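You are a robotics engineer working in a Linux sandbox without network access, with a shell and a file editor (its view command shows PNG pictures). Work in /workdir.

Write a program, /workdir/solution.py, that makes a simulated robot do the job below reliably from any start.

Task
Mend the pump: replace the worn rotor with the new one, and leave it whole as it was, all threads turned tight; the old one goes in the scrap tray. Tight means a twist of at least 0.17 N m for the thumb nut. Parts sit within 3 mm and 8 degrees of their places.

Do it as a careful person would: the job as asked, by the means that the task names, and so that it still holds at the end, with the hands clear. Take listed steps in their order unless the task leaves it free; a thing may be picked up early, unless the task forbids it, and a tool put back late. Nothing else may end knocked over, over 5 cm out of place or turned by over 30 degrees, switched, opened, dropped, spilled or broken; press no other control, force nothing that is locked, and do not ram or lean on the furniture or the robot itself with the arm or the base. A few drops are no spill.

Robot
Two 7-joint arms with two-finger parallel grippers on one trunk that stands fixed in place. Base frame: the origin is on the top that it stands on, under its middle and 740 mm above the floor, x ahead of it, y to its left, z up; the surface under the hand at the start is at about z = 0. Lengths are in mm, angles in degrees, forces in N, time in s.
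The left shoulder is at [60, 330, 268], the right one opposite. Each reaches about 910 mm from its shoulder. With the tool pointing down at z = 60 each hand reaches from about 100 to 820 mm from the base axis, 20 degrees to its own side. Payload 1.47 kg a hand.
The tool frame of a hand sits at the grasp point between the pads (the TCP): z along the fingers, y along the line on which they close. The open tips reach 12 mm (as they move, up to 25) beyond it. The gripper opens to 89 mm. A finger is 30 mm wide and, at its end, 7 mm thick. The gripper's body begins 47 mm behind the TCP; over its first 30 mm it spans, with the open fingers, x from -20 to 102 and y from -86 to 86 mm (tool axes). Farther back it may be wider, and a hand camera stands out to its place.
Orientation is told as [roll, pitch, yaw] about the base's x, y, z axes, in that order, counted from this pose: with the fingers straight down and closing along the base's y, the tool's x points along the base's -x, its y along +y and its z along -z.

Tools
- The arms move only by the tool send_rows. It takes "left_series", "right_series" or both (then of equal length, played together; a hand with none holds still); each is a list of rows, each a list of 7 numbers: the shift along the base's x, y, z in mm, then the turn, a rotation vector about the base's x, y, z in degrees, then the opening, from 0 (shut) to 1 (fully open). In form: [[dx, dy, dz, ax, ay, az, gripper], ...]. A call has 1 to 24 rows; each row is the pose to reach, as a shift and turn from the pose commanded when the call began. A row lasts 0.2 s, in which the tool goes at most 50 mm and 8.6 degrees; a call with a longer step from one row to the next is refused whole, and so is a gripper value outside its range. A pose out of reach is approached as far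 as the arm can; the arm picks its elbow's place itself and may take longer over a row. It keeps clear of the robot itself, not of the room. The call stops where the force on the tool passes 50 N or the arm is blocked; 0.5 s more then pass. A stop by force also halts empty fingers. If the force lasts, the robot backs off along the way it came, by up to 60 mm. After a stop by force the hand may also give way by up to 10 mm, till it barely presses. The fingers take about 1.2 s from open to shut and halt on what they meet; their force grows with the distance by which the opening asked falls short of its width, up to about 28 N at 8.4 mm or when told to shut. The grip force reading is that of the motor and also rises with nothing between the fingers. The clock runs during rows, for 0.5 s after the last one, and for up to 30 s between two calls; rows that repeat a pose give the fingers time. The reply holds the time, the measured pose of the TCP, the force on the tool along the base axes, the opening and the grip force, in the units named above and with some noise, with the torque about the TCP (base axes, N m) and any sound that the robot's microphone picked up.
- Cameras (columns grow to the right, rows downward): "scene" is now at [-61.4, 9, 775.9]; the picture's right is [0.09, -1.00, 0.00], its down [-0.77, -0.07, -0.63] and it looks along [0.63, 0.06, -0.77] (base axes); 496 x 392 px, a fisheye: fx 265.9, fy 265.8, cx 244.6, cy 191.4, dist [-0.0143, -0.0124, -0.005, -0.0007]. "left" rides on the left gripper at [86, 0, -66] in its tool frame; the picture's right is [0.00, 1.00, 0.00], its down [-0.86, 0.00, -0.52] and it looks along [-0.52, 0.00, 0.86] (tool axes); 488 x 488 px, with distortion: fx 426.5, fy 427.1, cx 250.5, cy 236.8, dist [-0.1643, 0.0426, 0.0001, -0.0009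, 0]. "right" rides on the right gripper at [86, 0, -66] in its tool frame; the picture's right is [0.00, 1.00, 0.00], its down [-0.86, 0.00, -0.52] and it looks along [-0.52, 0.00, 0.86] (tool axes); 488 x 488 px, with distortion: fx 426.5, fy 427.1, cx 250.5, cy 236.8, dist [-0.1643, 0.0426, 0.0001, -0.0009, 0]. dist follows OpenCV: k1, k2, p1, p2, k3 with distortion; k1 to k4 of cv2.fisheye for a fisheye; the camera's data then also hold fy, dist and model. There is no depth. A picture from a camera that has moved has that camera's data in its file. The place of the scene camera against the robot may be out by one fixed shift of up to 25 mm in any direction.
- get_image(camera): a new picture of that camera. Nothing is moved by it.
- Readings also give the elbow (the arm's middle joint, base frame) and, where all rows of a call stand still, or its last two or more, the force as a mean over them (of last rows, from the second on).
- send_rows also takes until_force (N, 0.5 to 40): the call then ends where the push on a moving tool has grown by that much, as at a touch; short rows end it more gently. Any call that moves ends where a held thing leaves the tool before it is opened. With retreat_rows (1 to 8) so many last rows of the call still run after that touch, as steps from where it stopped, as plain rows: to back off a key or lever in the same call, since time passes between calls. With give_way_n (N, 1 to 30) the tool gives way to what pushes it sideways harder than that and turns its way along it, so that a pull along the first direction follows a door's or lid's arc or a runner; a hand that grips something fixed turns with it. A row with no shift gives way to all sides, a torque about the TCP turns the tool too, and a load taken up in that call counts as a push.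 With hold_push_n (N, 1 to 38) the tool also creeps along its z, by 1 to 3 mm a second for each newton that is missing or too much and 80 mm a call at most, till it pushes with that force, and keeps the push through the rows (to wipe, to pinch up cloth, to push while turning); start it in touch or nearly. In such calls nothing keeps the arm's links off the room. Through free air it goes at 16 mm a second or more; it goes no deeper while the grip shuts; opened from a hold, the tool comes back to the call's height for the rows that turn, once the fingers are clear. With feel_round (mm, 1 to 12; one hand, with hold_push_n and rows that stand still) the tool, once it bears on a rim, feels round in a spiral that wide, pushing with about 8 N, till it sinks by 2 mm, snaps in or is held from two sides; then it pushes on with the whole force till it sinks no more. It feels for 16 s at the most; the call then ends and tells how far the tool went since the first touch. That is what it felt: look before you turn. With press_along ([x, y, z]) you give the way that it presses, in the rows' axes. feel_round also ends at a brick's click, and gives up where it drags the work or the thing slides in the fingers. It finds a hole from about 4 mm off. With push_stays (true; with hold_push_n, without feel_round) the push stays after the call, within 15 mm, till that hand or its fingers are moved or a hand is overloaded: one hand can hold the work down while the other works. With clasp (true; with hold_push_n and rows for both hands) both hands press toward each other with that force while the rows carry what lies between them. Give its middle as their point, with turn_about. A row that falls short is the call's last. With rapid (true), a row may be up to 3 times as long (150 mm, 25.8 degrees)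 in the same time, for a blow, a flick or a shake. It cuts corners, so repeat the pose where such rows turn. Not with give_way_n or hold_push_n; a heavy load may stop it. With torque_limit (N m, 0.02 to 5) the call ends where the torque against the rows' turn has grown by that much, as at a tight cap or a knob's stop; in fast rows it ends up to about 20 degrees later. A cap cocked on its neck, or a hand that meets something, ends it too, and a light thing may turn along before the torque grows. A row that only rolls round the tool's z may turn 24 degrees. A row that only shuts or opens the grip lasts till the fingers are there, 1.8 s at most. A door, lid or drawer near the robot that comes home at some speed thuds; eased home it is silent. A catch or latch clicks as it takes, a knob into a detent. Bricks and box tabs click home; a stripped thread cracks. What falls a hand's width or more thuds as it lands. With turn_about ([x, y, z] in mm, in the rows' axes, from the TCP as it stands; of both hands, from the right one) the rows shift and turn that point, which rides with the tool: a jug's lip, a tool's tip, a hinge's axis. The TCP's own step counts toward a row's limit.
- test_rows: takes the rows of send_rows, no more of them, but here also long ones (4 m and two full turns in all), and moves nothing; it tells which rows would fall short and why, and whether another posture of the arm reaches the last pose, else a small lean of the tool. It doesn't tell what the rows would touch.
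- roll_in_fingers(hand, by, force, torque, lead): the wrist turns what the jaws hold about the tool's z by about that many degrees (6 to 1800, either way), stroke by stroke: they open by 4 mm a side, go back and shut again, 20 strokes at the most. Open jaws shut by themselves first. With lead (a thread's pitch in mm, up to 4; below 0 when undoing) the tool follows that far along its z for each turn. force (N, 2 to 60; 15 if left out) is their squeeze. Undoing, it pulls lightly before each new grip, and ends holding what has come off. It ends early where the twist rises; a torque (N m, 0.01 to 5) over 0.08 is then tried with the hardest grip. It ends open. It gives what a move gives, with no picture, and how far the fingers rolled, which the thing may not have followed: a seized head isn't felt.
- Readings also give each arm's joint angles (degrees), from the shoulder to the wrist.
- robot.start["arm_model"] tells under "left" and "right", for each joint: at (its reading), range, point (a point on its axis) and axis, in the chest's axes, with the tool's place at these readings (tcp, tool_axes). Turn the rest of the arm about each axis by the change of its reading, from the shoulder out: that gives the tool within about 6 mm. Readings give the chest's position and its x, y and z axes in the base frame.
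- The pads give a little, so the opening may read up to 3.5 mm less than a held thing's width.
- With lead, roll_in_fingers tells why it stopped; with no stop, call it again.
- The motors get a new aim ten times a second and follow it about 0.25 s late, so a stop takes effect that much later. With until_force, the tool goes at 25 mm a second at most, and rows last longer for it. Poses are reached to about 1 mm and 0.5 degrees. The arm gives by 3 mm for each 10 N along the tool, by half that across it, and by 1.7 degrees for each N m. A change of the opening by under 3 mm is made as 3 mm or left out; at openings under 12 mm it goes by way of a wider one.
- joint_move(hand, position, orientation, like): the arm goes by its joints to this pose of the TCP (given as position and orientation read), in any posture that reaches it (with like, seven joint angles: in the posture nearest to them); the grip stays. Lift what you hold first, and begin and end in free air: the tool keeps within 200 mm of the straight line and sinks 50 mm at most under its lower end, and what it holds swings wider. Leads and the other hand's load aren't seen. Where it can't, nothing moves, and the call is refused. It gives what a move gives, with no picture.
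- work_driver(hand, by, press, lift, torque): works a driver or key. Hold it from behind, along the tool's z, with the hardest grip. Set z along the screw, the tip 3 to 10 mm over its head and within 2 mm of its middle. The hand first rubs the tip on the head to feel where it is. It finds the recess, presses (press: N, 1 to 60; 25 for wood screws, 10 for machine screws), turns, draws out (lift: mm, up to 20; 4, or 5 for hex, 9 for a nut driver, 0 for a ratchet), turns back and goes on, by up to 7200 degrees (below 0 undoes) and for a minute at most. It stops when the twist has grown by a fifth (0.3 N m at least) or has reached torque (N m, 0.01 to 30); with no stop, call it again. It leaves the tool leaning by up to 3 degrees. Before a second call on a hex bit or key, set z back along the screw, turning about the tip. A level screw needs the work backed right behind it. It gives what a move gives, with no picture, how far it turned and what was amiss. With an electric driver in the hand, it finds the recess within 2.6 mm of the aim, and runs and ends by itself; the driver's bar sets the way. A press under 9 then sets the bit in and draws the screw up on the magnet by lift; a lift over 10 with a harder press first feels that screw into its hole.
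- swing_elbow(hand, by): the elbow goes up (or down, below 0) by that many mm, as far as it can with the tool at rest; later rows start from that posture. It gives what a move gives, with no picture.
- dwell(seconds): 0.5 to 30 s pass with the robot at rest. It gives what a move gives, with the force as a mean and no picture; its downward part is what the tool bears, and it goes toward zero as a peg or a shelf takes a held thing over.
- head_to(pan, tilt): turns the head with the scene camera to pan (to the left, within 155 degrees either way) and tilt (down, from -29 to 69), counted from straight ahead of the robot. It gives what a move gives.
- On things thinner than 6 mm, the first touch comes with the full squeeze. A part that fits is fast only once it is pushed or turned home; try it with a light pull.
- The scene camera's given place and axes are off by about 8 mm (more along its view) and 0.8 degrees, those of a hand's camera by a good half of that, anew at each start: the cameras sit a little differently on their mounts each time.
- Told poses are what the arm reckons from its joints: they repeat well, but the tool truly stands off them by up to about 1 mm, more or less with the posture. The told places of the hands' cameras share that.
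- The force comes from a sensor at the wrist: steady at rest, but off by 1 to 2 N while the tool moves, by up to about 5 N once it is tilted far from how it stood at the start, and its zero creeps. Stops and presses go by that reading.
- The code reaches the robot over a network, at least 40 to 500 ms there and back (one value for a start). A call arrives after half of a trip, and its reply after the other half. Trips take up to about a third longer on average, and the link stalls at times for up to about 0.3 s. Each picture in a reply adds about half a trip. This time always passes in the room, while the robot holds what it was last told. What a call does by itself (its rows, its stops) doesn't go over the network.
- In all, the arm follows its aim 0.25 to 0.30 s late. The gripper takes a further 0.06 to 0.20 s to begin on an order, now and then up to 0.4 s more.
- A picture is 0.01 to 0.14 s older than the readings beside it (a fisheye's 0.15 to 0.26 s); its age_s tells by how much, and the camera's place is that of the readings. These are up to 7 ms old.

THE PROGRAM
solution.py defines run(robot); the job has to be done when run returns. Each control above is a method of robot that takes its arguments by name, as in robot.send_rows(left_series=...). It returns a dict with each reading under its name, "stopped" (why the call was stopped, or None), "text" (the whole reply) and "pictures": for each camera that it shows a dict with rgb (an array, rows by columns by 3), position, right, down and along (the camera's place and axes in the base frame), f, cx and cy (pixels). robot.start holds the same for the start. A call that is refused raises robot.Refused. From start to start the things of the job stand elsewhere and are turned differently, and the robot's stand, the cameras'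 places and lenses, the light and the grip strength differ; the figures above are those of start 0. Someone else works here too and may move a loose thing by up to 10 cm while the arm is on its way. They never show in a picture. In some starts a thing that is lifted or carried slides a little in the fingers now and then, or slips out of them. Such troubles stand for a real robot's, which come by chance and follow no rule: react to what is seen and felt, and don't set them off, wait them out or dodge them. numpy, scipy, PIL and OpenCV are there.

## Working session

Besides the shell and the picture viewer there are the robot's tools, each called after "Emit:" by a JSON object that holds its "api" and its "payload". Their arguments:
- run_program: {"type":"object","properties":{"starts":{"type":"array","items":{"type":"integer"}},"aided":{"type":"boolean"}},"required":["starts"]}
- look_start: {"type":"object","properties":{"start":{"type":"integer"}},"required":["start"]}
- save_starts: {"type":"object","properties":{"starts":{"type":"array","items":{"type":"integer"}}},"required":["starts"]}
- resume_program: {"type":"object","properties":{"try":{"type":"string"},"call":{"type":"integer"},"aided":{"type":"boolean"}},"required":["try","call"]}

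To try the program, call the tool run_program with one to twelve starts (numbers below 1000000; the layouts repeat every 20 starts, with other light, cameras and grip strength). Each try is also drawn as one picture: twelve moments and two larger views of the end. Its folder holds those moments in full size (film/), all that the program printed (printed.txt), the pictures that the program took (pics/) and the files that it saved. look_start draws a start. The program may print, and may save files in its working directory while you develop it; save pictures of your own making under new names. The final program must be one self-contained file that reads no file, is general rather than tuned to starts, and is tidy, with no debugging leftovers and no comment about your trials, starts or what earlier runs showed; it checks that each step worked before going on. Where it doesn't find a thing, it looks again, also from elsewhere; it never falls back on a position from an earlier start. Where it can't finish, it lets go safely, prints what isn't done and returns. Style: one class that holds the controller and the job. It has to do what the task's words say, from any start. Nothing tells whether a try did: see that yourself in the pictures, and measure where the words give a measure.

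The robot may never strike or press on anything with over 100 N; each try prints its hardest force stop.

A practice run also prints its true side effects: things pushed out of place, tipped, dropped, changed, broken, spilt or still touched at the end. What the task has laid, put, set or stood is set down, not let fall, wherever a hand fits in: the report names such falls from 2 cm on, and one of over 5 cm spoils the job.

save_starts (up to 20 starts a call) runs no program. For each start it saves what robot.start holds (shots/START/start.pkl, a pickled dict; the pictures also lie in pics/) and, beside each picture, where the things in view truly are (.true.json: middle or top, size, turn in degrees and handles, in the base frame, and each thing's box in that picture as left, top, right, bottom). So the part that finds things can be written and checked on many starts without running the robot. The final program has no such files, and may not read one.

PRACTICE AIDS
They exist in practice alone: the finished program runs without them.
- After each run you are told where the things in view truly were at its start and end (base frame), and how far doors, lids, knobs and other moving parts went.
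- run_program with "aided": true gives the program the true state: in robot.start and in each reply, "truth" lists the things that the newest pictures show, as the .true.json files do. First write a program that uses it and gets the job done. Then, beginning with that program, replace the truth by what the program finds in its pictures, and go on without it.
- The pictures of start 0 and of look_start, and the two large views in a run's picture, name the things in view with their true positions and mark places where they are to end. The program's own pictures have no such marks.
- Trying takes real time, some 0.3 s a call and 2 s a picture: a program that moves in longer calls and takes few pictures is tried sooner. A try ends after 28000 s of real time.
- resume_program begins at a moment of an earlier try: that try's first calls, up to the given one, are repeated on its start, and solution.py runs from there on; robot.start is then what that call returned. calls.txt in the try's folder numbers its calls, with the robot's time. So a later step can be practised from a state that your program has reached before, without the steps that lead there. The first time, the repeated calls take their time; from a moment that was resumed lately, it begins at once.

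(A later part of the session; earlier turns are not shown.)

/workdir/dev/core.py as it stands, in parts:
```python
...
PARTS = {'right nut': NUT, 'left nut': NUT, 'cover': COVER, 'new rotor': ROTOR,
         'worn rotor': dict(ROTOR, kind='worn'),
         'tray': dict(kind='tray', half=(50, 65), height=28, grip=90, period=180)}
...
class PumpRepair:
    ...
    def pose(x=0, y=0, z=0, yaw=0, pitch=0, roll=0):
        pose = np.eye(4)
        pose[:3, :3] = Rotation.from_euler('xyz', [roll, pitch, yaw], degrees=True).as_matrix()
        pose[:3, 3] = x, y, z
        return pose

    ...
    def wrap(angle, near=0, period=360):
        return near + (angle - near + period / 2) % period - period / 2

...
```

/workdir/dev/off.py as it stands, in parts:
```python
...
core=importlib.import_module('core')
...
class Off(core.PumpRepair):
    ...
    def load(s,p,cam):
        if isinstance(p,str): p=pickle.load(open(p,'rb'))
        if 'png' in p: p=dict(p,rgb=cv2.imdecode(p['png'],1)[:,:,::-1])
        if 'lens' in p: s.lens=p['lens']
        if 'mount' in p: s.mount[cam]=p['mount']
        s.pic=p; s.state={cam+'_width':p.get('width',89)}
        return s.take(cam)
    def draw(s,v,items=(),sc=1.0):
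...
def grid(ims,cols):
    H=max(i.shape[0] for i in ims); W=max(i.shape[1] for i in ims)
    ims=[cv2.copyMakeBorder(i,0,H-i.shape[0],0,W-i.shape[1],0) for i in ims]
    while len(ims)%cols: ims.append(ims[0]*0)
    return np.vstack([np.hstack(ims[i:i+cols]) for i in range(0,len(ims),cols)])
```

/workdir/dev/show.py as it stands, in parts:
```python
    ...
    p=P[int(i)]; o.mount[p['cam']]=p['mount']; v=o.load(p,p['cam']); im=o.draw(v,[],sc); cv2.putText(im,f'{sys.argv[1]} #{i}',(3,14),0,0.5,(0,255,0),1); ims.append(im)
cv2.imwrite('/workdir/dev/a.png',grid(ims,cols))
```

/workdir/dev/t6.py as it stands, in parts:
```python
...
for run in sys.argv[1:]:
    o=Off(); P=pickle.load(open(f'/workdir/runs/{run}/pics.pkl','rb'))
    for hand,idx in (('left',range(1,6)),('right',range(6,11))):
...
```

Emit:
{"api": "run_program", "payload": {"starts": [22,32,33,34,35,36,37,38,39,40,41,42], "aided": true}}

```text
start 22: the program ran to its end; ended at 291 s after 109 calls; force stops 0; side effects: none; picture: runs/014_start22/film.png
truly, at the start (base frame, mm): new rotor middle [251.0, -218.0, 18.0], turned -53.0 degrees; pump cover middle [310.0, -50.0, 87.0], turned -90.0 degrees; thumb nut middle [310.0, 2.0, 89.0], turned -90.0 degrees; thumb nut middle [310.0, -102.0, 89.0], turned -90.0 degrees; worn rotor middle [310.0, -50.0, 74.0], turned -90.0 degrees; scrap tray top [290.0, 200.0, 4.0], turned -90.0 degrees; leaflet middle [571.0, 6.0, 133.0], turned -94.0 degrees; scrap tray middle [290.0, 200.0, 14.0], turned -90.0 degrees
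truly, at the end (base frame, mm): new rotor middle [251.0, -218.0, 18.0], turned -53.0 degrees; pump cover middle [406.0, -223.0, 13.0], turned -165.0 degrees; thumb nut middle [191.0, 29.0, 10.0], turned 84.0 degrees; thumb nut middle [192.0, -54.0, 10.0], turned 113.0 degrees; worn rotor middle [310.0, -50.0, 74.0], turned -90.0 degrees; scrap tray top [290.0, 200.0, 4.0], turned -90.0 degrees; scrap tray middle [290.0, 200.0, 14.0], turned -90.0 degrees
  97  264.4   !! send_rows stopped in row 9 (right hand): the held thing left the tool; the commanded pose is now the measured one
Could not take the cover off: the cover is not in the fingers.
Could not take the cover off: the right hand did not get through: stopped in row 12 (right hand): the force on the tool changed by as much as was asked; the commanded pose now lies on the row's line, as far along as the tool got.
Could not take the cover off: the right hand did not get through: stopped in row 12 (right hand): the force on the tool changed by as much as was asked; the commanded pose now lies on the row's line, as far along as the tool got.
Could not take the cover off: the right hand did not get through: stopped in row 12 (right hand): the force on the tool changed by as much as was asked; the commanded pose now lies on the row's line, as far along as the tool got.
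Not done: take the cover off, put the worn rotor in the tray, put the new rotor in, put the cover on, screw the right nut on, screw the left nut on
 109  291.0 END wall 277

start 32: the program ran to its end; ended at 575 s after 246 calls; force stops 0; side effects: none; picture: runs/014_start32/film.png
truly, at the start (base frame, mm): new rotor middle [177.0, -46.0, 18.0], turned -106.0 degrees; pump cover middle [310.0, 0.0, 87.0], turned -90.0 degrees; thumb nut middle [310.0, 52.0, 89.0], turned -90.0 degrees; thumb nut middle [310.0, -52.0, 89.0], turned -90.0 degrees; worn rotor middle [310.0, 0.0, 74.0], turned -90.0 degrees; scrap tray top [290.0, 250.0, 4.0], turned -90.0 degrees; leaflet middle [650.0, 92.0, 133.0], turned -91.0 degrees; scrap tray middle [290.0, 250.0, 14.0], turned -90.0 degrees
truly, at the end (base frame, mm): new rotor middle [310.0, 0.0, 74.0], turned -90.0 degrees; pump cover middle [311.0, 0.0, 87.0], turned -90.0 degrees; thumb nut middle [310.0, 52.0, 88.0], turned 70.0 degrees; thumb nut middle [310.0, -52.0, 88.0], turned 86.0 degrees; worn rotor middle [291.0, 250.0, 22.0], turned -60.0 degrees; scrap tray top [290.0, 250.0, 4.0], turned -90.0 degrees; scrap tray middle [290.0, 250.0, 14.0], turned -90.0 degrees
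The pump is mended.
 246  575.0 END wall 539

start 33: the program ran to its end; ended at 276 s after 108 calls; force stops 0; side effects: none; picture: runs/014_start33/film.png
truly, at the start (base frame, mm): new rotor middle [459.0, -266.0, 18.0], turned -167.0 degrees; pump cover middle [360.0, -100.0, 87.0], turned -90.0 degrees; thumb nut middle [360.0, -48.0, 89.0], turned -90.0 degrees; thumb nut middle [360.0, -152.0, 89.0], turned -90.0 degrees; worn rotor middle [360.0, -100.0, 74.0], turned -90.0 degrees; scrap tray top [340.0, 150.0, 4.0], turned -90.0 degrees; scrap tray middle [340.0, 150.0, 14.0], turned -90.0 degrees; leaflet middle [683.0, -213.0, 133.0], turned -102.0 degrees
truly, at the end (base frame, mm): new rotor middle [459.0, -266.0, 18.0], turned -167.0 degrees; pump cover middle [360.0, -100.0, 87.0], turned -90.0 degrees; thumb nut middle [250.0, -6.0, 10.0], turned 144.0 degrees; thumb nut middle [248.0, -90.0, 10.0], turned 127.0 degrees; worn rotor middle [360.0, -100.0, 74.0], turned -90.0 degrees; scrap tray top [340.0, 150.0, 4.0], turned -90.0 degrees
  96  251.2   !! send_rows stopped in row 1 (right hand): the held thing left the tool; the commanded pose is now the measured one
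Could not take the cover off: the cover is not in the fingers.
Could not take the cover off: the right hand did not get through: stopped in row 12 (right hand): the force on the tool changed by as much as was asked; the commanded pose now lies on the row's line, as far along as the tool got.
Could not take the cover off: the right hand did not get through: stopped in row 12 (right hand): the force on the tool changed by as much as was asked; the commanded pose now lies on the row's line, as far along as the tool got.
Could not take the cover off: the right hand did not get through: stopped in row 12 (right hand): the force on the tool changed by as much as was asked; the commanded pose now lies on the row's line, as far along as the tool got.
Not done: take the cover off, put the worn rotor in the tray, put the new rotor in, put the cover on, screw the right nut on, screw the left nut on
 108  275.7 END wall 274

start 34: the program ran to its end; ended at 563 s after 250 calls; force stops 0; side effects: none; picture: runs/014_start34/film.png
truly, at the start (base frame, mm): new rotor middle [271.0, -200.0, 18.0], turned -99.0 degrees; pump cover middle [360.0, 0.0, 87.0], turned -90.0 degrees; thumb nut middle [360.0, 52.0, 89.0], turned -90.0 degrees; thumb nut middle [360.0, -52.0, 89.0], turned -90.0 degrees; worn rotor middle [360.0, 0.0, 74.0], turned -90.0 degrees; scrap tray top [340.0, 250.0, 4.0], turned -90.0 degrees; scrap tray middle [340.0, 250.0, 14.0], turned -90.0 degrees; leaflet middle [603.0, -15.0, 133.0], turned -82.0 degrees
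truly, at the end (base frame, mm): new rotor middle [360.0, 0.0, 74.0], turned -90.0 degrees; pump cover middle [361.0, 0.0, 87.0], turned -90.0 degrees; thumb nut middle [360.0, 52.0, 88.0], turned 93.0 degrees; thumb nut middle [360.0, -52.0, 88.0], turned 87.0 degrees; worn rotor middle [341.0, 250.0, 22.0], turned -35.0 degrees; scrap tray top [340.0, 250.0, 4.0], turned -90.0 degrees; scrap tray middle [340.0, 250.0, 14.0], turned -90.0 degrees
The pump is mended.
 250  562.6 END wall 535

start 35: the program ran to its end; ended at 557 s after 245 calls; force stops 0; side effects: none; picture: runs/014_start35/film.png
truly, at the start (base frame, mm): new rotor middle [147.0, 82.0, 18.0], turned -38.0 degrees; pump cover middle [310.0, 100.0, 87.0], turned -90.0 degrees; thumb nut middle [310.0, 152.0, 89.0], turned -90.0 degrees; thumb nut middle [310.0, 48.0, 89.0], turned -90.0 degrees; worn rotor middle [310.0, 100.0, 74.0], turned -90.0 degrees; scrap tray top [290.0, 350.0, 4.0], turned -90.0 degrees; leaflet middle [598.0, -7.0, 133.0], turned -75.0 degrees; scrap tray middle [290.0, 350.0, 14.0], turned -90.0 degrees; glove box middle [680.0, 630.0, 35.0], turned -84.0 degrees
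truly, at the end (base frame, mm): new rotor middle [310.0, 100.0, 74.0], turned 0.0 degrees; pump cover middle [311.0, 100.0, 87.0], turned -90.0 degrees; thumb nut middle [310.0, 152.0, 88.0], turned 80.0 degrees; thumb nut middle [310.0, 48.0, 88.0], turned 31.0 degrees; worn rotor middle [291.0, 349.0, 22.0], turned 45.0 degrees; scrap tray top [290.0, 350.0, 4.0], turned -90.0 degrees; scrap tray middle [290.0, 350.0, 14.0], turned -90.0 degrees
The pump is mended.
 245  556.7 END wall 551

start 36: the program ran to its end; ended at 515 s after 226 calls; force stops 0; side effects: none; picture: runs/014_start36/film.png
truly, at the start (base frame, mm): new rotor middle [295.0, -218.0, 18.0], turned -52.0 degrees; pump cover middle [360.0, 0.0, 87.0], turned -90.0 degrees; thumb nut middle [360.0, 52.0, 89.0], turned -90.0 degrees; thumb nut middle [360.0, -52.0, 89.0], turned -90.0 degrees; worn rotor middle [360.0, 0.0, 74.0], turned -90.0 degrees; scrap tray top [340.0, 250.0, 4.0], turned -90.0 degrees; scrap tray middle [340.0, 250.0, 14.0], turned -90.0 degrees; leaflet middle [661.0, 13.0, 133.0], turned -99.0 degrees
truly, at the end (base frame, mm): new rotor middle [360.0, 0.0, 74.0], turned 0.0 degrees; pump cover middle [360.0, 0.0, 87.0], turned -90.0 degrees; thumb nut middle [216.0, 45.0, 10.0], turned 136.0 degrees; thumb nut middle [360.0, -52.0, 88.0], turned 55.0 degrees; worn rotor middle [341.0, 251.0, 22.0], turned -45.0 degrees; scrap tray top [340.0, 250.0, 4.0], turned -90.0 degrees; scrap tray middle [340.0, 250.0, 14.0], turned -90.0 degrees
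 214  489.9   !! send_rows heard: thud | stopped in row 4 (right hand): the held thing left the tool; the commanded pose is now the measured one
Could not screw the left nut on: the left nut is not in the fingers.
Could not screw the left nut on: the right hand did not get through: stopped in row 13 (right hand): the force on the tool changed by as much as was asked; the commanded pose now lies on the row's line, as far along as the tool got.
Could not screw the left nut on: the right hand did not get through: stopped in row 13 (right hand): the force on the tool changed by as much as was asked; the commanded pose now lies on the row's line, as far along as the tool got.
Could not screw the left nut on: the right hand did not get through: stopped in row 13 (right hand): the force on the tool changed by as much as was asked; the commanded pose now lies on the row's line, as far along as the tool got.
Not done: screw the left nut on
 226  515.1 END wall 479

start 37: the program ran to its end; ended at 646 s after 268 calls; force stops 0; side effects: none; picture: runs/014_start37/film.png
truly, at the start (base frame, mm): new rotor middle [242.0, -210.0, 18.0], turned 110.0 degrees; pump cover middle [310.0, -50.0, 87.0], turned -90.0 degrees; thumb nut middle [310.0, 2.0, 89.0], turned -90.0 degrees; thumb nut middle [310.0, -102.0, 89.0], turned -90.0 degrees; worn rotor middle [310.0, -50.0, 74.0], turned -90.0 degrees; scrap tray top [290.0, 200.0, 4.0], turned -90.0 degrees; leaflet middle [580.0, -174.0, 133.0], turned -100.0 degrees; scrap tray middle [290.0, 200.0, 14.0], turned -90.0 degrees
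truly, at the end (base frame, mm): new rotor middle [310.0, -50.0, 74.0], turned 180.0 degrees; pump cover middle [311.0, -51.0, 87.0], turned -90.0 degrees; thumb nut middle [310.0, -102.0, 88.0], turned 16.0 degrees; thumb nut middle [310.0, 2.0, 88.0], turned 168.0 degrees; worn rotor middle [290.0, 199.0, 22.0], turned -60.0 degrees; scrap tray top [290.0, 200.0, 4.0], turned -90.0 degrees; scrap tray middle [290.0, 200.0, 14.0], turned -90.0 degrees
Could not screw the right nut on: the right nut is not in the fingers.
The pump is mended.
 268  645.6 END wall 610

start 38: the program ran to its end; ended at 646 s after 271 calls; force stops 0; side effects: none; picture: runs/014_start38/film.png
truly, at the start (base frame, mm): new rotor middle [356.0, -121.0, 18.0], turned -148.0 degrees; pump cover middle [310.0, 100.0, 87.0], turned -90.0 degrees; thumb nut middle [310.0, 152.0, 89.0], turned -90.0 degrees; thumb nut middle [310.0, 48.0, 89.0], turned -90.0 degrees; worn rotor middle [310.0, 100.0, 74.0], turned -90.0 degrees; scrap tray top [290.0, 350.0, 4.0], turned -90.0 degrees; leaflet middle [541.0, 53.0, 133.0], turned -86.0 degrees; scrap tray middle [290.0, 350.0, 14.0], turned -90.0 degrees
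truly, at the end (base frame, mm): new rotor middle [310.0, 100.0, 74.0], turned -90.0 degrees; pump cover middle [310.0, 100.0, 87.0], turned 90.0 degrees; thumb nut middle [310.0, 152.0, 88.0], turned -171.0 degrees; thumb nut middle [310.0, 48.0, 88.0], turned 104.0 degrees; worn rotor middle [290.0, 349.0, 22.0], turned 45.0 degrees; scrap tray top [290.0, 350.0, 4.0], turned -90.0 degrees; scrap tray middle [290.0, 350.0, 14.0], turned -90.0 degrees
  86  241.4   !! send_rows heard: thud | stopped in row 11 (right hand): the held thing left the tool; the commanded pose is now the measured one
Could not take the left nut off: the left nut is not in the fingers.
 161  397.9   !! send_rows heard: thud | stopped in row 1 (right hand): the held thing left the tool; the commanded pose is now the measured one
Could not put the cover on: the cover is not in the fingers.
The pump is mended.
 271  645.7 END wall 594

start 39: the program ran to its end; ended at 651 s after 250 calls; force stops 0; side effects: none; picture: runs/014_start39/film.png
truly, at the start (base frame, mm): new rotor middle [422.0, 83.0, 18.0], turned -145.0 degrees; pump cover middle [360.0, -50.0, 87.0], turned -90.0 degrees; thumb nut middle [360.0, 2.0, 89.0], turned -90.0 degrees; thumb nut middle [360.0, -102.0, 89.0], turned -90.0 degrees; worn rotor middle [360.0, -50.0, 74.0], turned -90.0 degrees; scrap tray top [340.0, 200.0, 4.0], turned -90.0 degrees; scrap tray middle [340.0, 200.0, 14.0], turned -90.0 degrees; leaflet middle [624.0, 25.0, 133.0], turned -95.0 degrees; glove box middle [730.0, 480.0, 35.0], turned -84.0 degrees
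truly, at the end (base frame, mm): new rotor middle [360.0, -50.0, 74.0], turned -90.0 degrees; pump cover middle [360.0, -51.0, 87.0], turned -90.0 degrees; thumb nut middle [360.0, 2.0, 88.0], turned 30.0 degrees; thumb nut middle [360.0, -102.0, 88.0], turned 87.0 degrees; worn rotor middle [340.0, 200.0, 22.0], turned -60.0 degrees; scrap tray top [340.0, 200.0, 4.0], turned -90.0 degrees; scrap tray middle [340.0, 200.0, 14.0], turned -90.0 degrees
The pump is mended.
 250  650.9 END wall 639

start 40: the program ran to its end; ended at 572 s after 246 calls; force stops 0; side effects: none; picture: runs/014_start40/film.png
truly, at the start (base frame, mm): new rotor middle [305.0, -200.0, 18.0], turned 78.0 degrees; pump cover middle [310.0, 0.0, 87.0], turned -90.0 degrees; thumb nut middle [310.0, 52.0, 89.0], turned -90.0 degrees; thumb nut middle [310.0, -52.0, 89.0], turned -90.0 degrees; worn rotor middle [310.0, 0.0, 74.0], turned -90.0 degrees; scrap tray top [290.0, 250.0, 4.0], turned -90.0 degrees; leaflet middle [530.0, 28.0, 133.0], turned -95.0 degrees; scrap tray middle [290.0, 250.0, 14.0], turned -90.0 degrees
truly, at the end (base frame, mm): new rotor middle [310.0, 0.0, 74.0], turned 90.0 degrees; pump cover middle [311.0, 0.0, 87.0], turned -90.0 degrees; thumb nut middle [310.0, 52.0, 88.0], turned 33.0 degrees; thumb nut middle [310.0, -52.0, 88.0], turned 49.0 degrees; worn rotor middle [292.0, 250.0, 22.0], turned -60.0 degrees; scrap tray top [290.0, 250.0, 4.0], turned -90.0 degrees; scrap tray middle [290.0, 250.0, 14.0], turned -90.0 degrees
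The pump is mended.
 246  572.1 END wall 571

start 41: the program ran to its end; ended at 553 s after 249 calls; force stops 0; side effects: none; picture: runs/014_start41/film.png
truly, at the start (base frame, mm): new rotor middle [252.0, -247.0, 18.0], turned -48.0 degrees; pump cover middle [310.0, -50.0, 87.0], turned -90.0 degrees; thumb nut middle [310.0, 2.0, 89.0], turned -90.0 degrees; thumb nut middle [310.0, -102.0, 89.0], turned -90.0 degrees; worn rotor middle [310.0, -50.0, 74.0], turned -90.0 degrees; scrap tray top [290.0, 200.0, 4.0], turned -90.0 degrees; leaflet middle [552.0, -81.0, 133.0], turned -86.0 degrees; scrap tray middle [290.0, 200.0, 14.0], turned -90.0 degrees
truly, at the end (base frame, mm): new rotor middle [310.0, -50.0, 74.0], turned 0.0 degrees; pump cover middle [310.0, -50.0, 87.0], turned -90.0 degrees; thumb nut middle [310.0, 2.0, 88.0], turned 94.0 degrees; thumb nut middle [310.0, -102.0, 88.0], turned 85.0 degrees; worn rotor middle [291.0, 199.0, 22.0], turned -60.0 degrees; scrap tray top [290.0, 200.0, 4.0], turned -90.0 degrees; scrap tray middle [290.0, 200.0, 14.0], turned -90.0 degrees
The pump is mended.
 249  553.4 END wall 560

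start 42: the program ran to its end; ended at 772 s after 395 calls; force stops 0; side effects: none; picture: runs/014_start42/film.png
truly, at the start (base frame, mm): new rotor middle [251.0, -218.0, 18.0], turned -53.0 degrees; pump cover middle [310.0, -50.0, 87.0], turned -90.0 degrees; thumb nut middle [310.0, 2.0, 89.0], turned -90.0 degrees; thumb nut middle [310.0, -102.0, 89.0], turned -90.0 degrees; worn rotor middle [310.0, -50.0, 74.0], turned -90.0 degrees; scrap tray top [290.0, 200.0, 4.0], turned -90.0 degrees; leaflet middle [571.0, 6.0, 133.0], turned -94.0 degrees; scrap tray middle [290.0, 200.0, 14.0], turned -90.0 degrees
truly, at the end (base frame, mm): new rotor middle [310.0, -50.0, 74.0], turned 0.0 degrees; pump cover middle [311.0, -50.0, 87.0], turned -90.0 degrees; thumb nut middle [310.0, 2.0, 88.0], turned 24.0 degrees; thumb nut middle [310.0, -102.0, 88.0], turned 111.0 degrees; worn rotor middle [291.0, 200.0, 22.0], turned -60.0 degrees; scrap tray top [290.0, 200.0, 4.0], turned -90.0 degrees; scrap tray middle [290.0, 200.0, 14.0], turned -90.0 degrees
  97  252.1   !! send_rows stopped in row 6 (right hand): the held thing left the tool; the commanded pose is now the measured one
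Could not take the cover off: the cover is not in the fingers.
Could not screw the left nut on: the left nut does not go on to its seat.
Could not screw the left nut on: the left nut does not go on to its seat.
The pump is mended.
 395  772.4 END wall 742
```

```bash
cd /workdir/runs; cat > ../dev/lg.sh <<'E'
#!/bin/bash
# lg.sh run from to
awk -v a=$2 -v b=$3 '$1>=a && $1<=b' /workdir/runs/$1/log.txt | grep -v '  !! ' | sed -e 's/ j \[[^]]*\]//; s/; scrap tray[^;]*//; s/ M \[[^]]*\]//; s/send_rows //; s/until_force/uf/; s/; the commanded pose.*//; s/stopped in row/row/; s/(right hand)://; s/(left hand)://' | cut -c1-${4:-190}
E
chmod +x ../dev/lg.sh; for a in "22 94 101" "33 92 100" "36 210 218" "42 94 104"; do set -- $a; echo "=== $1"; ../dev/lg.sh 014_start$1 $2 $3; done; grep -n -B8 -A12 "free_hand" 014_start37/log.txt | head -40 | sed -e 's/ j \[[^]]*\]//; s/; scrap tray[^;]*//; s/ M \[[^]]*\]//; s/send_rows //' | cut -c1-230
```

```text
=== 22
  94  259.2 r  p [310.1 -51.0 106.8] o [0.1 0.2 -0.3] F [-0.2 0.1 0.2] w 28.1 g 28.0 
  95  261.2 r {'uf': 15} p [309.7 -51.1 133.0] o [0.1 0.2 -0.3] F [-0.2 0.1 -0.8] w 28.1 g 28.0 
  95  261.2 >> set_down [ 370 -246] -180.17738460256209
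  96  262.1 r  p [309.4 -51.2 150.3] o [0.1 0.2 -0.3] F [-0.4 0.1 -0.6] w 28.1 g 28.0 
  97  264.4 r  p [331.9 -123.0 149.8] o [0.1 0.2 -66.8] F [-0.4 0.0 0.0] w 0.0 g 14.9 row 9  the held thing left the tool
  97  264.4 >> free_hand
  98  266.1 r  p [332.3 -123.3 150.2] o [0.2 0.1 -66.7] F [0.1 0.4 0.3] w 43.9 g 0.1 
  99  267.1 r  p [332.3 -123.4 150.2] o [0.2 0.1 -66.7] F [0.0 0.5 0.2] w 43.9 g 0.0 
  99  267.1 >> take_off cover
  99  267.1 >> pick cover
  99  267.1 >> locate cover
 100  269.6 r  p [331.8 -123.1 149.8] o [0.2 0.0 -0.1] F [-0.1 0.7 0.0] w 43.9 g 0.0 
 101  273.0 r {'uf': 8} p [332.0 -122.8 97.7] o [0.3 0.0 -0.1] F [-0.6 -0.3 2.2] w 43.9 g 0.1 row 12  TOUCH
 101  273.0 >> free_hand
=== 33
  92  244.6 r {'uf': 8} p [360.2 -99.9 142.1] o [0.1 0.3 0.3] F [0.2 0.0 0.4] w 44.3 g 0.1 
  93  246.6 r {'uf': 6} p [360.3 -99.5 106.3] o [0.1 0.4 0.3] F [0.0 0.1 0.7] w 44.3 g 0.1 
  94  248.1 r  p [360.3 -99.5 106.5] o [0.0 0.3 -0.2] F [0.0 0.1 0.8] w 28.1 g 27.9 
  95  250.0 r {'uf': 15} p [359.9 -99.2 132.7] o [0.1 0.3 -0.2] F [0.1 0.1 -0.1] w 28.1 g 27.8 
  95  250.0 >> set_down [ 334 -306] -180.08222252860958
  96  251.2 r  p [360.4 -99.6 150.0] o [0.1 0.3 -0.2] F [0.2 -0.2 0.7] w 0.0 g 8.4 row 1  the held thing left the tool
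  96  251.2 >> free_hand
  97  252.9 r  p [360.4 -99.5 149.9] o [0.1 0.3 -0.2] F [0.2 -0.2 0.6] w 43.9 g 0.0 
  98  253.8 r  p [360.5 -99.7 150.0] o [0.1 -0.1 -0.2] F [0.1 -0.2 0.9] w 43.9 g 0.1 
  98  253.8 >> take_off cover
  98  253.8 >> pick cover
  98  253.8 >> locate cover
  99  254.6 r  p [360.3 -99.5 149.9] o [0.1 -0.2 -0.2] F [0.2 0.1 0.9] w 43.9 g 0.1 
 100  257.8 r {'uf': 8} p [360.8 -99.1 102.6] o [0.1 -0.1 -0.2] F [-0.1 -0.1 1.4] w 43.9 g 0.3 row 12  TOUCH
 100  257.8 >> free_hand
=== 36
 210  485.2 r {'uf': 6} p [238.1 67.1 28.8] o [0.1 0.3 15.2] F [0.1 -0.2 -0.1] w 44.4 g 0.1 
 211  486.6 r  p [238.2 67.3 28.8] o [0.2 0.3 15.2] F [0.0 -0.4 0.3] w 24.8 g 28.2 
 212  486.6 PIC 26 right new rotor [360 0 56] y0 t0; pump cover [360 0 74] y-90 t0; thumb nut [238 68 0] y82 t0; thumb nut [360 -52 79] y55 t0; worn rotor [341 251 4] y-45 t0
 212  486.6 HOLD left nut [-0.4 0.0 -28.8 -15.2 -0.3 -0.1] -> [-0.2 -0.1 -28.8 -15.3 -0.3 -0.1] q 0.85 world [237.6 67.0 -0.4 -0.2 -0.1 0.0]
 212  486.6 >> insert 84 16
 213  488.4 r  p [237.1 66.8 149.7] o [-0.1 0.0 15.1] F [0.1 0.2 -0.3] w 24.8 g 27.9 
 214  489.9 r  p [358.0 51.1 149.8] o [-0.1 0.2 0.8] F [-0.1 -0.3 0.3] w 0.0 g 19.3 heard: thud | row 4  the held thing left the tool
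 214  489.9 >> free_hand
 215  491.5 r  p [358.1 50.8 149.8] o [-0.1 0.1 0.8] F [-0.1 -0.3 0.2] w 44.9 g 0.0 
 216  492.5 r  p [358.1 50.8 149.8] o [-0.1 0.1 0.8] F [-0.4 -0.2 0.1] w 44.9 g 0.2 
 216  492.5 >> put_on left nut
 216  492.5 >> pick left nut
 216  492.5 >> locate left nut
 217  493.4 r  p [358.1 50.8 149.7] o [-0.1 0.1 0.1] F [-0.4 -0.3 0.1] w 44.9 g 0.1 
 218  496.6 r {'uf': 8} p [358.9 51.6 102.2] o [-0.3 0.1 0.1] F [-0.3 -0.9 1.4] w 44.9 g 0.6 row 13  TOUCH
 218  496.6 >> free_hand
=== 42
  94  247.4 r  p [311.1 -50.6 107.1] o [0.2 0.0 0.3] F [0.1 -0.7 0.6] w 28.1 g 27.6 
  95  249.3 r {'uf': 15} p [310.5 -50.1 133.3] o [0.2 0.0 0.3] F [0.2 -0.8 -0.5] w 28.1 g 28.3 
  95  249.3 >> set_down [ 370 -246] -30.0218211103632
  96  250.2 r  p [310.9 -50.7 150.2] o [0.2 0.0 0.2] F [-0.3 -0.4 0.6] w 28.1 g 27.5 
  97  252.1 r  p [364.4 -228.9 150.1] o [0.2 0.1 -27.1] F [0.2 -0.8 0.5] w 0.0 g 19.1 row 6  the held thing left the tool
  97  252.1 >> free_hand
  98  253.8 r  p [364.5 -228.9 150.1] o [0.2 0.1 -27.1] F [0.3 -0.6 0.6] w 44.5 g 0.2 
  98  253.8 >> take_off cover
  98  253.8 >> pick cover
  98  253.8 >> locate cover
  99  258.4 r  p [364.1 -228.8 150.2] o [-0.1 0.1 179.8] F [0.5 -0.2 0.8] w 44.5 g 0.0 
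 100  261.5 r {'uf': 8} p [364.1 -228.8 93.1] o [-0.1 0.1 -180.0] F [0.5 -0.2 1.1] w 44.5 g 0.1 
 101  261.5 PIC 13 right new rotor [251 -218 0] y-53 t0; pump cover [358 -189 0] y-141 t4; thumb nut [189 18 0] y66 t0; thumb nut [189 -54 0] y157 t0; worn rotor [310 -50 56] y-90 t0
 101  261.5    match cover [358.6 -189.6 0.0 -50.9 0.0 0.0] q 0.50
 101  261.5    match cover [282.9 -261.7 0.0 -40.2 0.0 0.0] q 0.14
 101  261.5    match cover [297.6 -113.9 0.0 40.4 0.0 0.0] q 0.04
 102  263.7 r  p [364.6 -229.6 149.9] o [-0.1 0.3 180.0] F [0.1 -0.7 0.9] w 44.5 g 0.0 
 103  266.6 r  p [359.7 -189.9 149.9] o [0.1 0.1 98.9] F [0.7 -0.2 0.4] w 44.5 g 0.1 
 104  269.6 r {'uf': 8} p [358.8 -189.5 93.4] o [0.2 0.0 99.0] F [0.2 -0.5 0.9] w 44.5 g 0.1 
209- 158  392.6    match nut [190.9 29.0 0.0 0.0 0.0 0.0] q 0.98
210- 158  392.6    match nut [250.8 -35.8 0.0 -0.0 0.0 0.0] q 0.22
211- 158  392.6 >> grasp right nut [190.5 -53.9 0.0 -0.0 0.0 0.0]
212- 159  394.2 r  p [190.2 -53.6 150.2] o [0.4 -0.2 -5.0] F [-0.3 0.2 0.3] w 44.2 g 0.0 
213- 160  396.0 r  p [190.1 -53.3 150.0] o [0.2 -0.1 30.2] F [-0.2 0.1 0.0] w 44.2 g 0.0 
214- 161  400.4 r {'until_force': 8} p [189.9 -54.0 63.5] o [0.1 0.1 30.0] F [-0.3 0.2 0.0] w 44.2 g 0.0 
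215- 162  402.5 r {'until_force': 6} p [190.1 -53.6 28.7] o [0.1 0.1 30.1] F [-0.2 0.2 0.4] w 44.2 g 0.0 
216- 163  404.3 r  p [190.2 -53.7 28.6] o [0.1 0.1 30.1] F [-0.4 0.2 0.1] w 0.0 g 18.5 
217: 163  404.3 >> free_hand
218- 164  406.0 r  p [190.2 -53.7 28.5] o [0.1 0.1 30.1] F [-0.3 0.1 0.1] w 44.5 g 0.0 
219- 165  407.8 r  p [190.6 -54.5 150.0] o [0.1 0.0 30.0] F [0.0 0.0 -0.2] w 44.5 g 0.0 
220- 165  407.8 >> put_on right nut
221- 165  407.8 >> pick right nut
222- 165  407.8 >> locate right nut
223- 166  411.2 r {'until_force': 8} p [190.4 -53.5 88.1] o [0.1 0.1 30.1] F [-0.1 0.3 0.1] w 44.5 g 0.1 
224- 167  411.2 PIC 22 right new rotor [310 -50 56] y180 t0; pump cover [311 -51 74] y-90 t0; thumb nut [191 29 0] y81 t0; thumb nut [149 9 0] y114 t0; worn rotor [290 199 4] y-60 t0
225- 167  411.2    match nut [190.6 29.2 0.0 -0.0 0.0 0.0] q 0.97
226- 167  411.2    match nut [322.9 -107.8 0.0 0.0 0.0 0.0] q 0.00
227- 167  411.2    match nut [261.9 -106.7 0.0 0.0 0.0 0.0] q 0.12
228- 168  412.8 r  p [190.6 -54.5 150.7] o [0.2 -0.1 30.0] F [0.1 0.2 0.1] w 44.5 g 0.0 
229- 169  414.2 r  p [191.0 28.6 150.2] o [0.2 0.2 14.8] F [-0.1 -0.3 0.1] w 44.5 g 0.1 
--
343- 257  626.1 r  p [309.7 2.1 107.2] o [0.1 0.0 -18.4] F [-1.4 -2.5 2.6] w 25.0 g 27.6 
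344- 258  627.4 r  p [309.7 2.1 107.2] o [0.1 -0.1 -26.3] F [-0.6 -0.9 1.9] w 25.0 g 27.4 
345- 259  628.6 r  p [309.7 2.1 107.2] o [0.1 -0.1 -34.3] F [-0.1 0.2 0.1] w 25.0 g 27.9 
346- 260  629.8 r  p [309.6 2.2 107.2] o [0.0 -0.1 -42.6] F [0.9 1.7 0.2] w 25.0 g 28.0 
347- 261  631.8 r  p [309.2 2.5 107.0] o [0.1 -0.1 -50.6] F [1.0 2.8 -1.6] w 24.3 g 27.8 
348- 262  632.9 r  p [309.2 2.6 107.1] o [0.1 -0.1 -58.1] F [-0.6 0.1 0.1] w 24.3 g 27.6 
349- 263  635.0 r  p [309.7 2.2 107.4] o [0.0 -0.1 -58.7] F [-0.4 0.4 0.1] w 35.5 g 0.0 
350- 264  636.1 r  p [308.9 1.7 150.6] o [0.1 0.0 -58.7] F [-0.2 0.5 0.2] w 35.5 g 0.0 
351: 264  636.1 >> free_hand
352- 265  637.6 r  p [308.9 1.7 150.4] o [0.0 -0.1 -58.7] F [-0.2 0.4 0.0] w 44.5 g 0.1 
353- 265  637.6 >> park right
354- 266  638.8 r  p [309.7 1.4 200.1] o [0.1 0.0 -58.7] F [0.3 0.6 0.0] w 44.5 g 0.1 
355- 267  643.7 r  p [258.8 -500.6 320.0] o [0.1 0.0 -58.7] F [-0.4 0.5 0.1] w 89.0 g 0.0 
356- 268  645.6 joint_move r  p [259.3 -500.3 319.1] o [0.0 0.1 -85.3] F [-0.2 0.7 0.1] w 89.0 g 0.1 
357- 268  645.6 END wall 610
```

```bash
cd /workdir/runs; grep -n "HOLD left nut\|>> insert\|free_hand\|screw_on" 014_start42/log.txt | tail -26 | cut -c1-190; n=$(grep ">> insert 84" 014_start42/log.txt | sed -n 2p | awk '{print $1}'); ../dev/lg.sh 014_start42 $n $((n+18)) 150 | grep -v HOLD
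```

```text
252: 181  414.2 >> insert 84 16
262: 188  423.8 >> screw_on right nut
306: 223  512.3 HOLD left nut [0.8 0.0 -28.5 44.9 -0.1 0.1] -> [0.3 -0.2 -28.5 44.9 -0.1 0.1] q 0.86 world [190.0 18.0 -0.2 0.0 0.0 -0.0]
307: 223  512.3 >> insert 84 16
312: 227  517.5 HOLD left nut [0.3 -0.2 -28.5 44.9 -0.1 0.1] -> [-2.3 -0.3 -23.5 44.9 -4.1 -4.0] q 0.67 world [308.6 1.4 105.4 44.7 -4.4 -3.9]
313: 227  517.5 HOLD left nut [0.3 -0.2 -28.5 44.9 -0.1 0.1] -> [-4.1 -0.4 -22.9 44.4 -0.1 0.1] q 0.65 world [306.8 1.3 106.1 44.2 -0.4 0.1]
330: 243  534.1 HOLD left nut [-4.1 -0.4 -22.9 44.4 -0.1 0.1] -> [-4.7 -0.5 -20.2 44.4 -4.9 -4.7] q 0.63 world [311.2 0.7 102.2 44.2 -4.8 -4.7]
331: 243  534.1 HOLD left nut [-4.1 -0.4 -22.9 44.4 -0.1 0.1] -> [-6.7 -0.5 -19.6 42.7 -0.1 0.1] q 0.55 world [309.2 0.7 102.9 42.6 0.0 0.1]
348: 259  549.9 HOLD left nut [-6.7 -0.5 -19.6 42.7 -0.1 0.1] -> [-6.0 -0.5 -18.6 43.5 -5.0 -4.5] q 0.59 world [311.7 1.5 100.4 42.8 -4.9 -4.5]
349: 259  549.9 HOLD left nut [-6.7 -0.5 -19.6 42.7 -0.1 0.1] -> [-8.1 -0.6 -17.8 43.3 -0.1 0.1] q 0.60 world [309.5 1.4 101.2 42.7 0.0 0.1]
364: 273  565.4 >> free_hand
389: 289  596.6 HOLD left nut [0.5 0.0 -29.0 14.9 -0.0 -0.2] -> [0.5 -0.2 -29.0 14.8 -0.0 -0.2] q 0.50 world [189.5 -53.8 -0.4 -0.1 0.0 0.0]
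390: 289  596.6 >> insert 84 16
395: 293  601.5 HOLD left nut [0.5 -0.2 -29.0 14.8 -0.0 -0.2] -> [-2.4 -0.4 -24.1 15.1 -4.8 -1.5] q 0.65 world [308.8 1.6 104.9 15.2 -5.2 -1.4]
396: 293  601.5 HOLD left nut [0.5 -0.2 -29.0 14.8 -0.0 -0.2] -> [-4.0 -0.5 -23.5 16.2 -0.0 -0.2] q 0.65 world [307.2 1.5 105.5 16.3 -0.5 -0.1]
413: 309  617.8 HOLD left nut [-4.0 -0.5 -23.5 16.2 -0.0 -0.2] -> [-5.3 -0.5 -19.8 18.0 -7.6 -2.4] q 0.59 world [309.4 1.3 103.9 17.5 -7.4 -2.6]
414: 309  617.8 HOLD left nut [-4.0 -0.5 -23.5 16.2 -0.0 -0.2] -> [-7.5 -0.7 -19.1 15.7 -0.0 -0.2] q 0.53 world [307.2 1.2 104.6 15.2 0.2 -0.4]
431: 325  633.8 HOLD left nut [-7.5 -0.7 -19.1 15.7 -0.0 -0.2] -> [-7.3 -0.7 -17.4 15.6 -6.5 -2.0] q 0.61 world [311.4 1.0 101.1 15.1 -6.3 -1.9]
432: 325  633.8 HOLD left nut [-7.5 -0.7 -19.1 15.7 -0.0 -0.2] -> [-9.4 -0.8 -16.6 16.2 -0.0 -0.2] q 0.55 world [309.4 1.0 101.8 15.8 0.2 -0.1]
447: 339  648.7 >> free_hand
472: 355  678.6 HOLD left nut [-0.1 0.0 -28.7 -30.0 -0.2 0.1] -> [0.1 -0.2 -28.7 -30.2 -0.2 0.1] q 0.71 world [190.9 -54.4 -0.1 -0.2 0.1 -0.1]
473: 355  678.6 >> insert 84 16
478: 359  683.6 HOLD left nut [0.1 -0.2 -28.7 -30.2 -0.2 0.1] -> [0.4 -0.2 -28.9 -30.9 -0.9 0.5] q 1.00 world [311.6 1.7 99.7 -30.4 -1.0 0.3]
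479: 359  683.6 HOLD left nut [0.1 -0.2 -28.7 -30.2 -0.2 0.1] -> [0.1 -0.2 -28.8 -30.9 -0.2 0.1] q 1.00 world [311.3 1.7 99.9 -30.4 -0.3 -0.1]
483: 362  688.1 >> screw_on left nut
514: 391  763.8 >> free_hand
 223  512.3 PIC 29 right new rotor [310 -50 56] y0 t0; pump cover [311 -50 74] y-90 t0; thumb nut [189 18 0] y65 t1; thumb nut [310 -102 79] y111 t0; 
 223  512.3 >> insert 84 16
 224  514.0 r  p [190.1 17.3 149.6] o [-0.1 0.0 -44.9] F [-0.2 -0.4 0.4] w 24.8 g 27.9 
 225  515.9 r  p [312.6 1.5 150.3] o [0.2 -0.3 -0.1] F [0.0 -0.9 0.9] w 24.8 g 27.9 
 226  517.5 r {'uf': 8} p [311.2 1.6 128.6] o [0.2 -0.2 -0.2] F [0.0 -0.7 1.0] w 24.8 g 27.6 
 227  517.5 PIC 30 right new rotor [310 -50 56] y0 t0; pump cover [311 -50 74] y-90 t0; thumb nut [310 2 101] y110 t0; thumb nut [310 -102 79] y111 t0
 228  518.6 r  p [315.9 1.6 122.5] o [-0.1 0.1 -0.2] F [-0.2 -0.5 0.6] w 24.8 g 27.9 
 229  520.1 r {'uf': 6} p [316.4 2.2 118.5] o [-0.1 0.1 -0.1] F [-0.3 -1.1 2.1] w 24.8 g 27.5 row 5  TOUCH
 230  521.0 r  p [314.7 1.9 121.4] o [-0.1 0.1 -0.1] F [-0.1 -0.6 0.7] w 24.8 g 28.1 
 231  522.4 r {'uf': 6} p [315.0 1.9 118.4] o [-0.1 0.1 -0.1] F [0.2 -0.7 1.8] w 24.8 g 27.4 row 4  TOUCH
 232  523.2 r  p [315.1 0.5 121.7] o [-0.1 0.0 -0.2] F [-0.1 -0.4 0.5] w 24.8 g 27.7 
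 233  524.6 r {'uf': 6} p [315.9 1.6 118.5] o [-0.1 0.1 -0.1] F [0.4 -0.3 1.3] w 24.8 g 28.6 row 4  TOUCH
 234  525.5 r  p [315.5 2.3 121.4] o [-0.1 0.1 -0.1] F [0.4 -0.4 0.9] w 24.8 g 27.6 
 235  526.9 r {'uf': 6} p [315.8 2.5 118.5] o [-0.1 0.1 -0.1] F [0.0 0.1 1.6] w 24.8 g 28.3 row 4  TOUCH
 236  527.8 r  p [316.8 0.8 121.7] o [0.0 0.1 -0.2] F [0.0 -0.5 0.7] w 24.8 g 27.8 
 237  529.0 r {'uf': 6} p [316.5 0.8 118.5] o [-0.1 0.1 -0.2] F [0.3 -0.6 1.8] w 24.8 g 27.6 row 3  TOUCH
 238  529.9 r  p [316.2 2.7 121.3] o [-0.1 0.1 -0.1] F [0.2 -0.7 0.9] w 24.8 g 27.5 
 239  531.1 r {'uf': 6} p [316.6 2.4 118.3] o [-0.1 0.1 -0.1] F [0.5 -0.3 1.2] w 24.8 g 27.9 row 3  TOUCH
 240  531.9 r  p [317.1 1.2 122.0] o [0.0 0.1 -0.2] F [0.3 -0.5 0.5] w 24.8 g 28.5 
 241  533.3 r {'uf': 6} p [317.4 1.7 118.4] o [-0.1 0.1 -0.1] F [-0.1 -0.8 1.7] w 24.8 g 28.1 row 4  TOUCH
```

```bash
cd /workdir; cat > dev/t9.py <<'E'
from off import *
o=Off(); ims=[]
def add(run,i,sc=0.8):
    P=pickle.load(open(f'/workdir/runs/{run}/pics.pkl','rb')); p=P[i]; v=o.load(p,p['cam'])
    items=[]
    if p['held']: items=[(core.PARTS[p['held']]['kind'],v['hand']@p['hold'])]
    im=o.draw(v,items,sc); cv2.putText(im,f'{run} #{i}',(3,14),0,0.5,(0,255,0),1); ims.append(im)
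for a in sys.argv[2:]:
    r,i=a.split(':'); add(r,int(i))
cv2.imwrite('/workdir/dev/a.png',grid(ims,int(sys.argv[1])))
E
grep -h "PIC 3[0-9]" runs/014_start42/log.txt | cut -c1-30 | tr '\n' ';'; python3 dev/t9.py 3 014_start42:29 014_start42:30 014_start42:34 014_start42:35 014_start42:13 014_start42:39
```

```text
 227  517.5 PIC 30 right new r; 243  534.1 PIC 31 right new r; 259  549.9 PIC 32 right new r; 283  585.0 PIC 33 right new r; 289  596.6 PIC 34 right new r; 293  601.5 PIC 35 right new r; 309  617.8 PIC 36 right new r; 325  633.8 PIC 37 right new r; 349  668.4 PIC 38 right new r; 355  678.6 PIC 39 right new r;
```

View /workdir/dev/a.png

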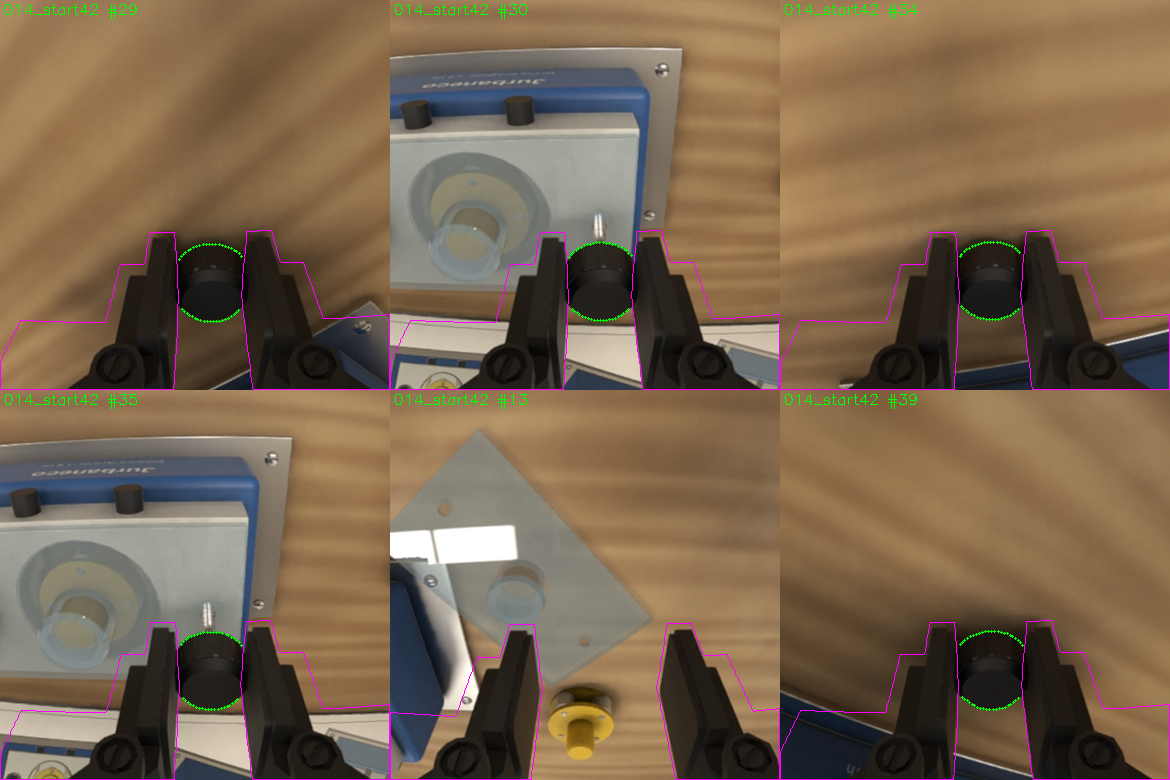

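```bash
cd /workdir; cat > dev/t10.py <<'E'
from off import *
# in-hand fits against truth
o=Off()
for d in sorted(glob.glob('/workdir/runs/01[24]_start*')):
    try: P=pickle.load(open(d+'/pics.pkl','rb'))
    except: continue
    prev=None
    for i,p in enumerate(P):
        if not p['held'] or p['cam']=='scene' or p['held']=='worn rotor': prev=None; continue
        v=o.load(p,p['cam']); kind=core.PARTS[p['held']]['kind']
        n={'nut':'thumb nut','cover':'pump cover','rotor':'new rotor'}[kind]
        ts=[t for t in p['truth'] if t['name']==n]
        t=min(ts,key=lambda t:norm(np.array(t['centre'])-p['tcp']))
        rel=np.array([*(inv(o.pose(*p['tcp'],p['ori'][2]))@[*t['centre'][:2],t['foot_top_z'][0],1])[:3],(t['yaw']-p['ori'][2])%360,t['tilt']])
        if t['foot_top_z'][0]<5: prev=rel; continue
        if prev is not None:
            dlt=rel-prev; dlt[3]=o.wrap(dlt[3])
            if abs(dlt[2])>1.4 or abs(dlt[3])>2 or dlt[4]>1 or norm(dlt[:2])>2: print(d[-11:],i,kind,'d',dlt)
            prev=rel
E
cd dev; python3 t10.py; cd ../runs; grep -h "M \[" 014_start32/log.txt | awk '$1>=176 && $1<=205' | sed -e 's/ j \[[^]]*\]//; s/send_rows //' | cut -c1-170
```

```text
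012_start22 18 rotor d [ 0.49 -0.66  0.8   5.5   0.  ]
012_start22 21 cover d [-0.29 -0.16 -2.2  -3.2   0.  ]
012_start22 24 cover d [ 0.55 -0.48 -1.8   3.7   0.  ]
012_start24 20 cover d [ 0.2 -0.2 -1.8  0.6  1. ]
012_start27 21 cover d [ 0.12 -3.4  -1.1   0.2   1.  ]
012_start31 23 nut d [-0.43  0.73  0.2  11.7   1.  ]
014_start37 20 cover d [-0.4  -0.21 -1.3  -3.3   0.  ]
014_start38 27 nut d [-0.63  0.25 -0.2   9.4   0.  ]
 176  411.9 r {'torque_limit': 0.12} p [309.6 -52.8 110.6] o [-0.1 0.1 96.2] F [0.9 -1.0 0.2] M [0.00 0.05 -0.02] w 24.3 g 27.9 
 177  415.7 r  p [309.5 -52.4 110.7] o [0.1 0.2 0.4] F [0.2 -0.3 -0.1] M [0.04 0.03 -0.01] w 35.5 g 0.2 
 178  419.6 r {'torque_limit': 0.12} p [309.7 -53.2 110.1] o [-0.1 0.1 95.6] F [0.0 -3.8 1.3] M [0.01 -0.01 0.01] w 24.9 g 27.9 
 179  423.2 r  p [309.6 -52.4 110.1] o [0.0 0.3 0.2] F [0.3 -0.2 0.1] M [0.03 0.04 -0.02] w 35.5 g 0.1 
 180  426.9 r {'torque_limit': 0.12} p [309.7 -52.9 109.4] o [0.0 0.1 95.9] F [-0.1 -1.9 1.1] M [0.01 -0.05 -0.03] w 24.9 g 27.8 
 181  430.4 r  p [309.9 -52.7 108.9] o [-0.1 0.2 0.3] F [0.5 -0.3 -0.1] M [0.03 0.06 -0.01] w 35.9 g 0.1 
 182  434.1 r {'torque_limit': 0.12} p [309.7 -52.8 108.5] o [-0.1 0.0 95.9] F [-0.4 -1.8 1.2] M [-0.03 -0.10 -0.01] w 24.9 g 27.6 
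 183  437.8 r  p [310.2 -52.8 108.9] o [0.1 0.2 0.2] F [0.6 -0.4 -0.1] M [0.05 0.11 -0.02] w 35.9 g 0.0 
 184  441.7 r {'torque_limit': 0.12} p [309.8 -52.7 108.4] o [0.1 0.0 95.9] F [1.3 -0.5 -0.2] M [0.03 0.12 -0.03] w 24.3 g 28.1 
 185  445.4 r  p [310.0 -52.6 108.2] o [0.1 0.2 0.1] F [0.4 -0.2 -0.1] M [0.01 0.06 -0.02] w 35.5 g 0.0 
 186  449.6 r {'torque_limit': 0.12} p [309.4 -52.7 107.3] o [-0.1 0.0 95.8] F [2.0 -0.6 0.0] M [0.04 0.24 -0.04] w 24.3 g 28.0 
 187  453.4 r  p [309.9 -52.1 107.8] o [0.1 0.3 0.2] F [0.5 -0.3 0.0] M [0.04 0.09 -0.02] w 35.5 g 0.0 
 188  455.8 r {'torque_limit': 0.12} p [309.6 -52.6 107.5] o [0.1 0.4 -54.9] F [-1.4 -0.8 0.8] M [0.05 -0.01 -0.19] w 23.9 g 27.2 stopped in row 6 (right hand): the torqu
 189  456.8 r  p [309.9 -52.6 107.5] o [0.0 0.4 -54.8] F [0.4 -0.3 0.0] M [0.04 0.08 -0.02] w 35.5 g 0.0 
 190  458.3 r  p [310.4 -53.2 107.7] o [-0.1 -0.1 0.5] F [0.4 -0.1 0.1] M [0.01 0.06 -0.02] w 35.5 g 0.0 
 192  460.1 r  p [309.9 -52.7 107.9] o [-0.2 -0.1 0.3] F [0.2 0.0 0.2] M [0.06 0.08 -0.07] w 24.3 g 27.7 
 193  461.2 r  p [309.9 -52.8 107.9] o [-0.2 -0.1 -7.7] F [0.1 -2.1 2.2] M [-0.15 0.06 0.21] w 24.3 g 28.0 
 194  462.3 r  p [309.9 -52.9 107.8] o [-0.2 0.0 -15.8] F [-0.3 -1.0 1.8] M [-0.17 0.14 0.27] w 24.3 g 27.4 
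 195  463.4 r  p [309.9 -52.9 107.8] o [-0.2 0.0 -23.6] F [0.5 -1.8 0.7] M [-0.02 0.08 0.40] w 24.3 g 28.1 
 196  464.4 r  p [309.9 -52.9 107.8] o [-0.2 0.0 -24.2] F [0.5 0.0 0.0] M [0.00 0.10 -0.01] w 35.5 g 0.0 
 197  465.5 r  p [309.6 -51.9 150.8] o [0.0 -0.1 -24.2] F [0.5 -0.1 -0.2] M [0.01 0.08 -0.02] w 35.5 g 0.0 
 198  467.6 r  p [309.2 -162.4 150.1] o [0.3 0.0 -6.4] F [0.3 -0.5 0.2] M [0.04 0.06 -0.01] w 44.8 g 0.1 
 199  470.9 r {'until_force': 8} p [310.2 -161.2 88.6] o [0.0 0.1 -6.5] F [0.4 -0.2 0.1] M [0.02 0.06 -0.02] w 44.8 g 0.0 
 201  472.0 r  p [309.1 -162.6 87.9] o [-0.1 0.0 0.1] F [0.6 -0.3 0.0] M [0.04 0.10 -0.02] w 44.8 g 0.1 
 202  473.7 r {'until_force': 8} p [309.6 -162.3 63.2] o [-0.1 0.1 0.0] F [0.5 -0.3 0.1] M [0.05 0.08 -0.03] w 44.8 g 0.1 
 203  475.8 r {'until_force': 6} p [308.8 -162.4 28.5] o [-0.1 0.1 0.0] F [0.4 -0.3 0.3] M [0.04 0.06 -0.02] w 44.8 g 0.1 
 204  477.3 r  p [309.1 -161.9 28.6] o [-0.1 0.0 0.0] F [0.5 -0.2 0.5] M [0.02 0.07 -0.02] w 24.9 g 28.0 
```

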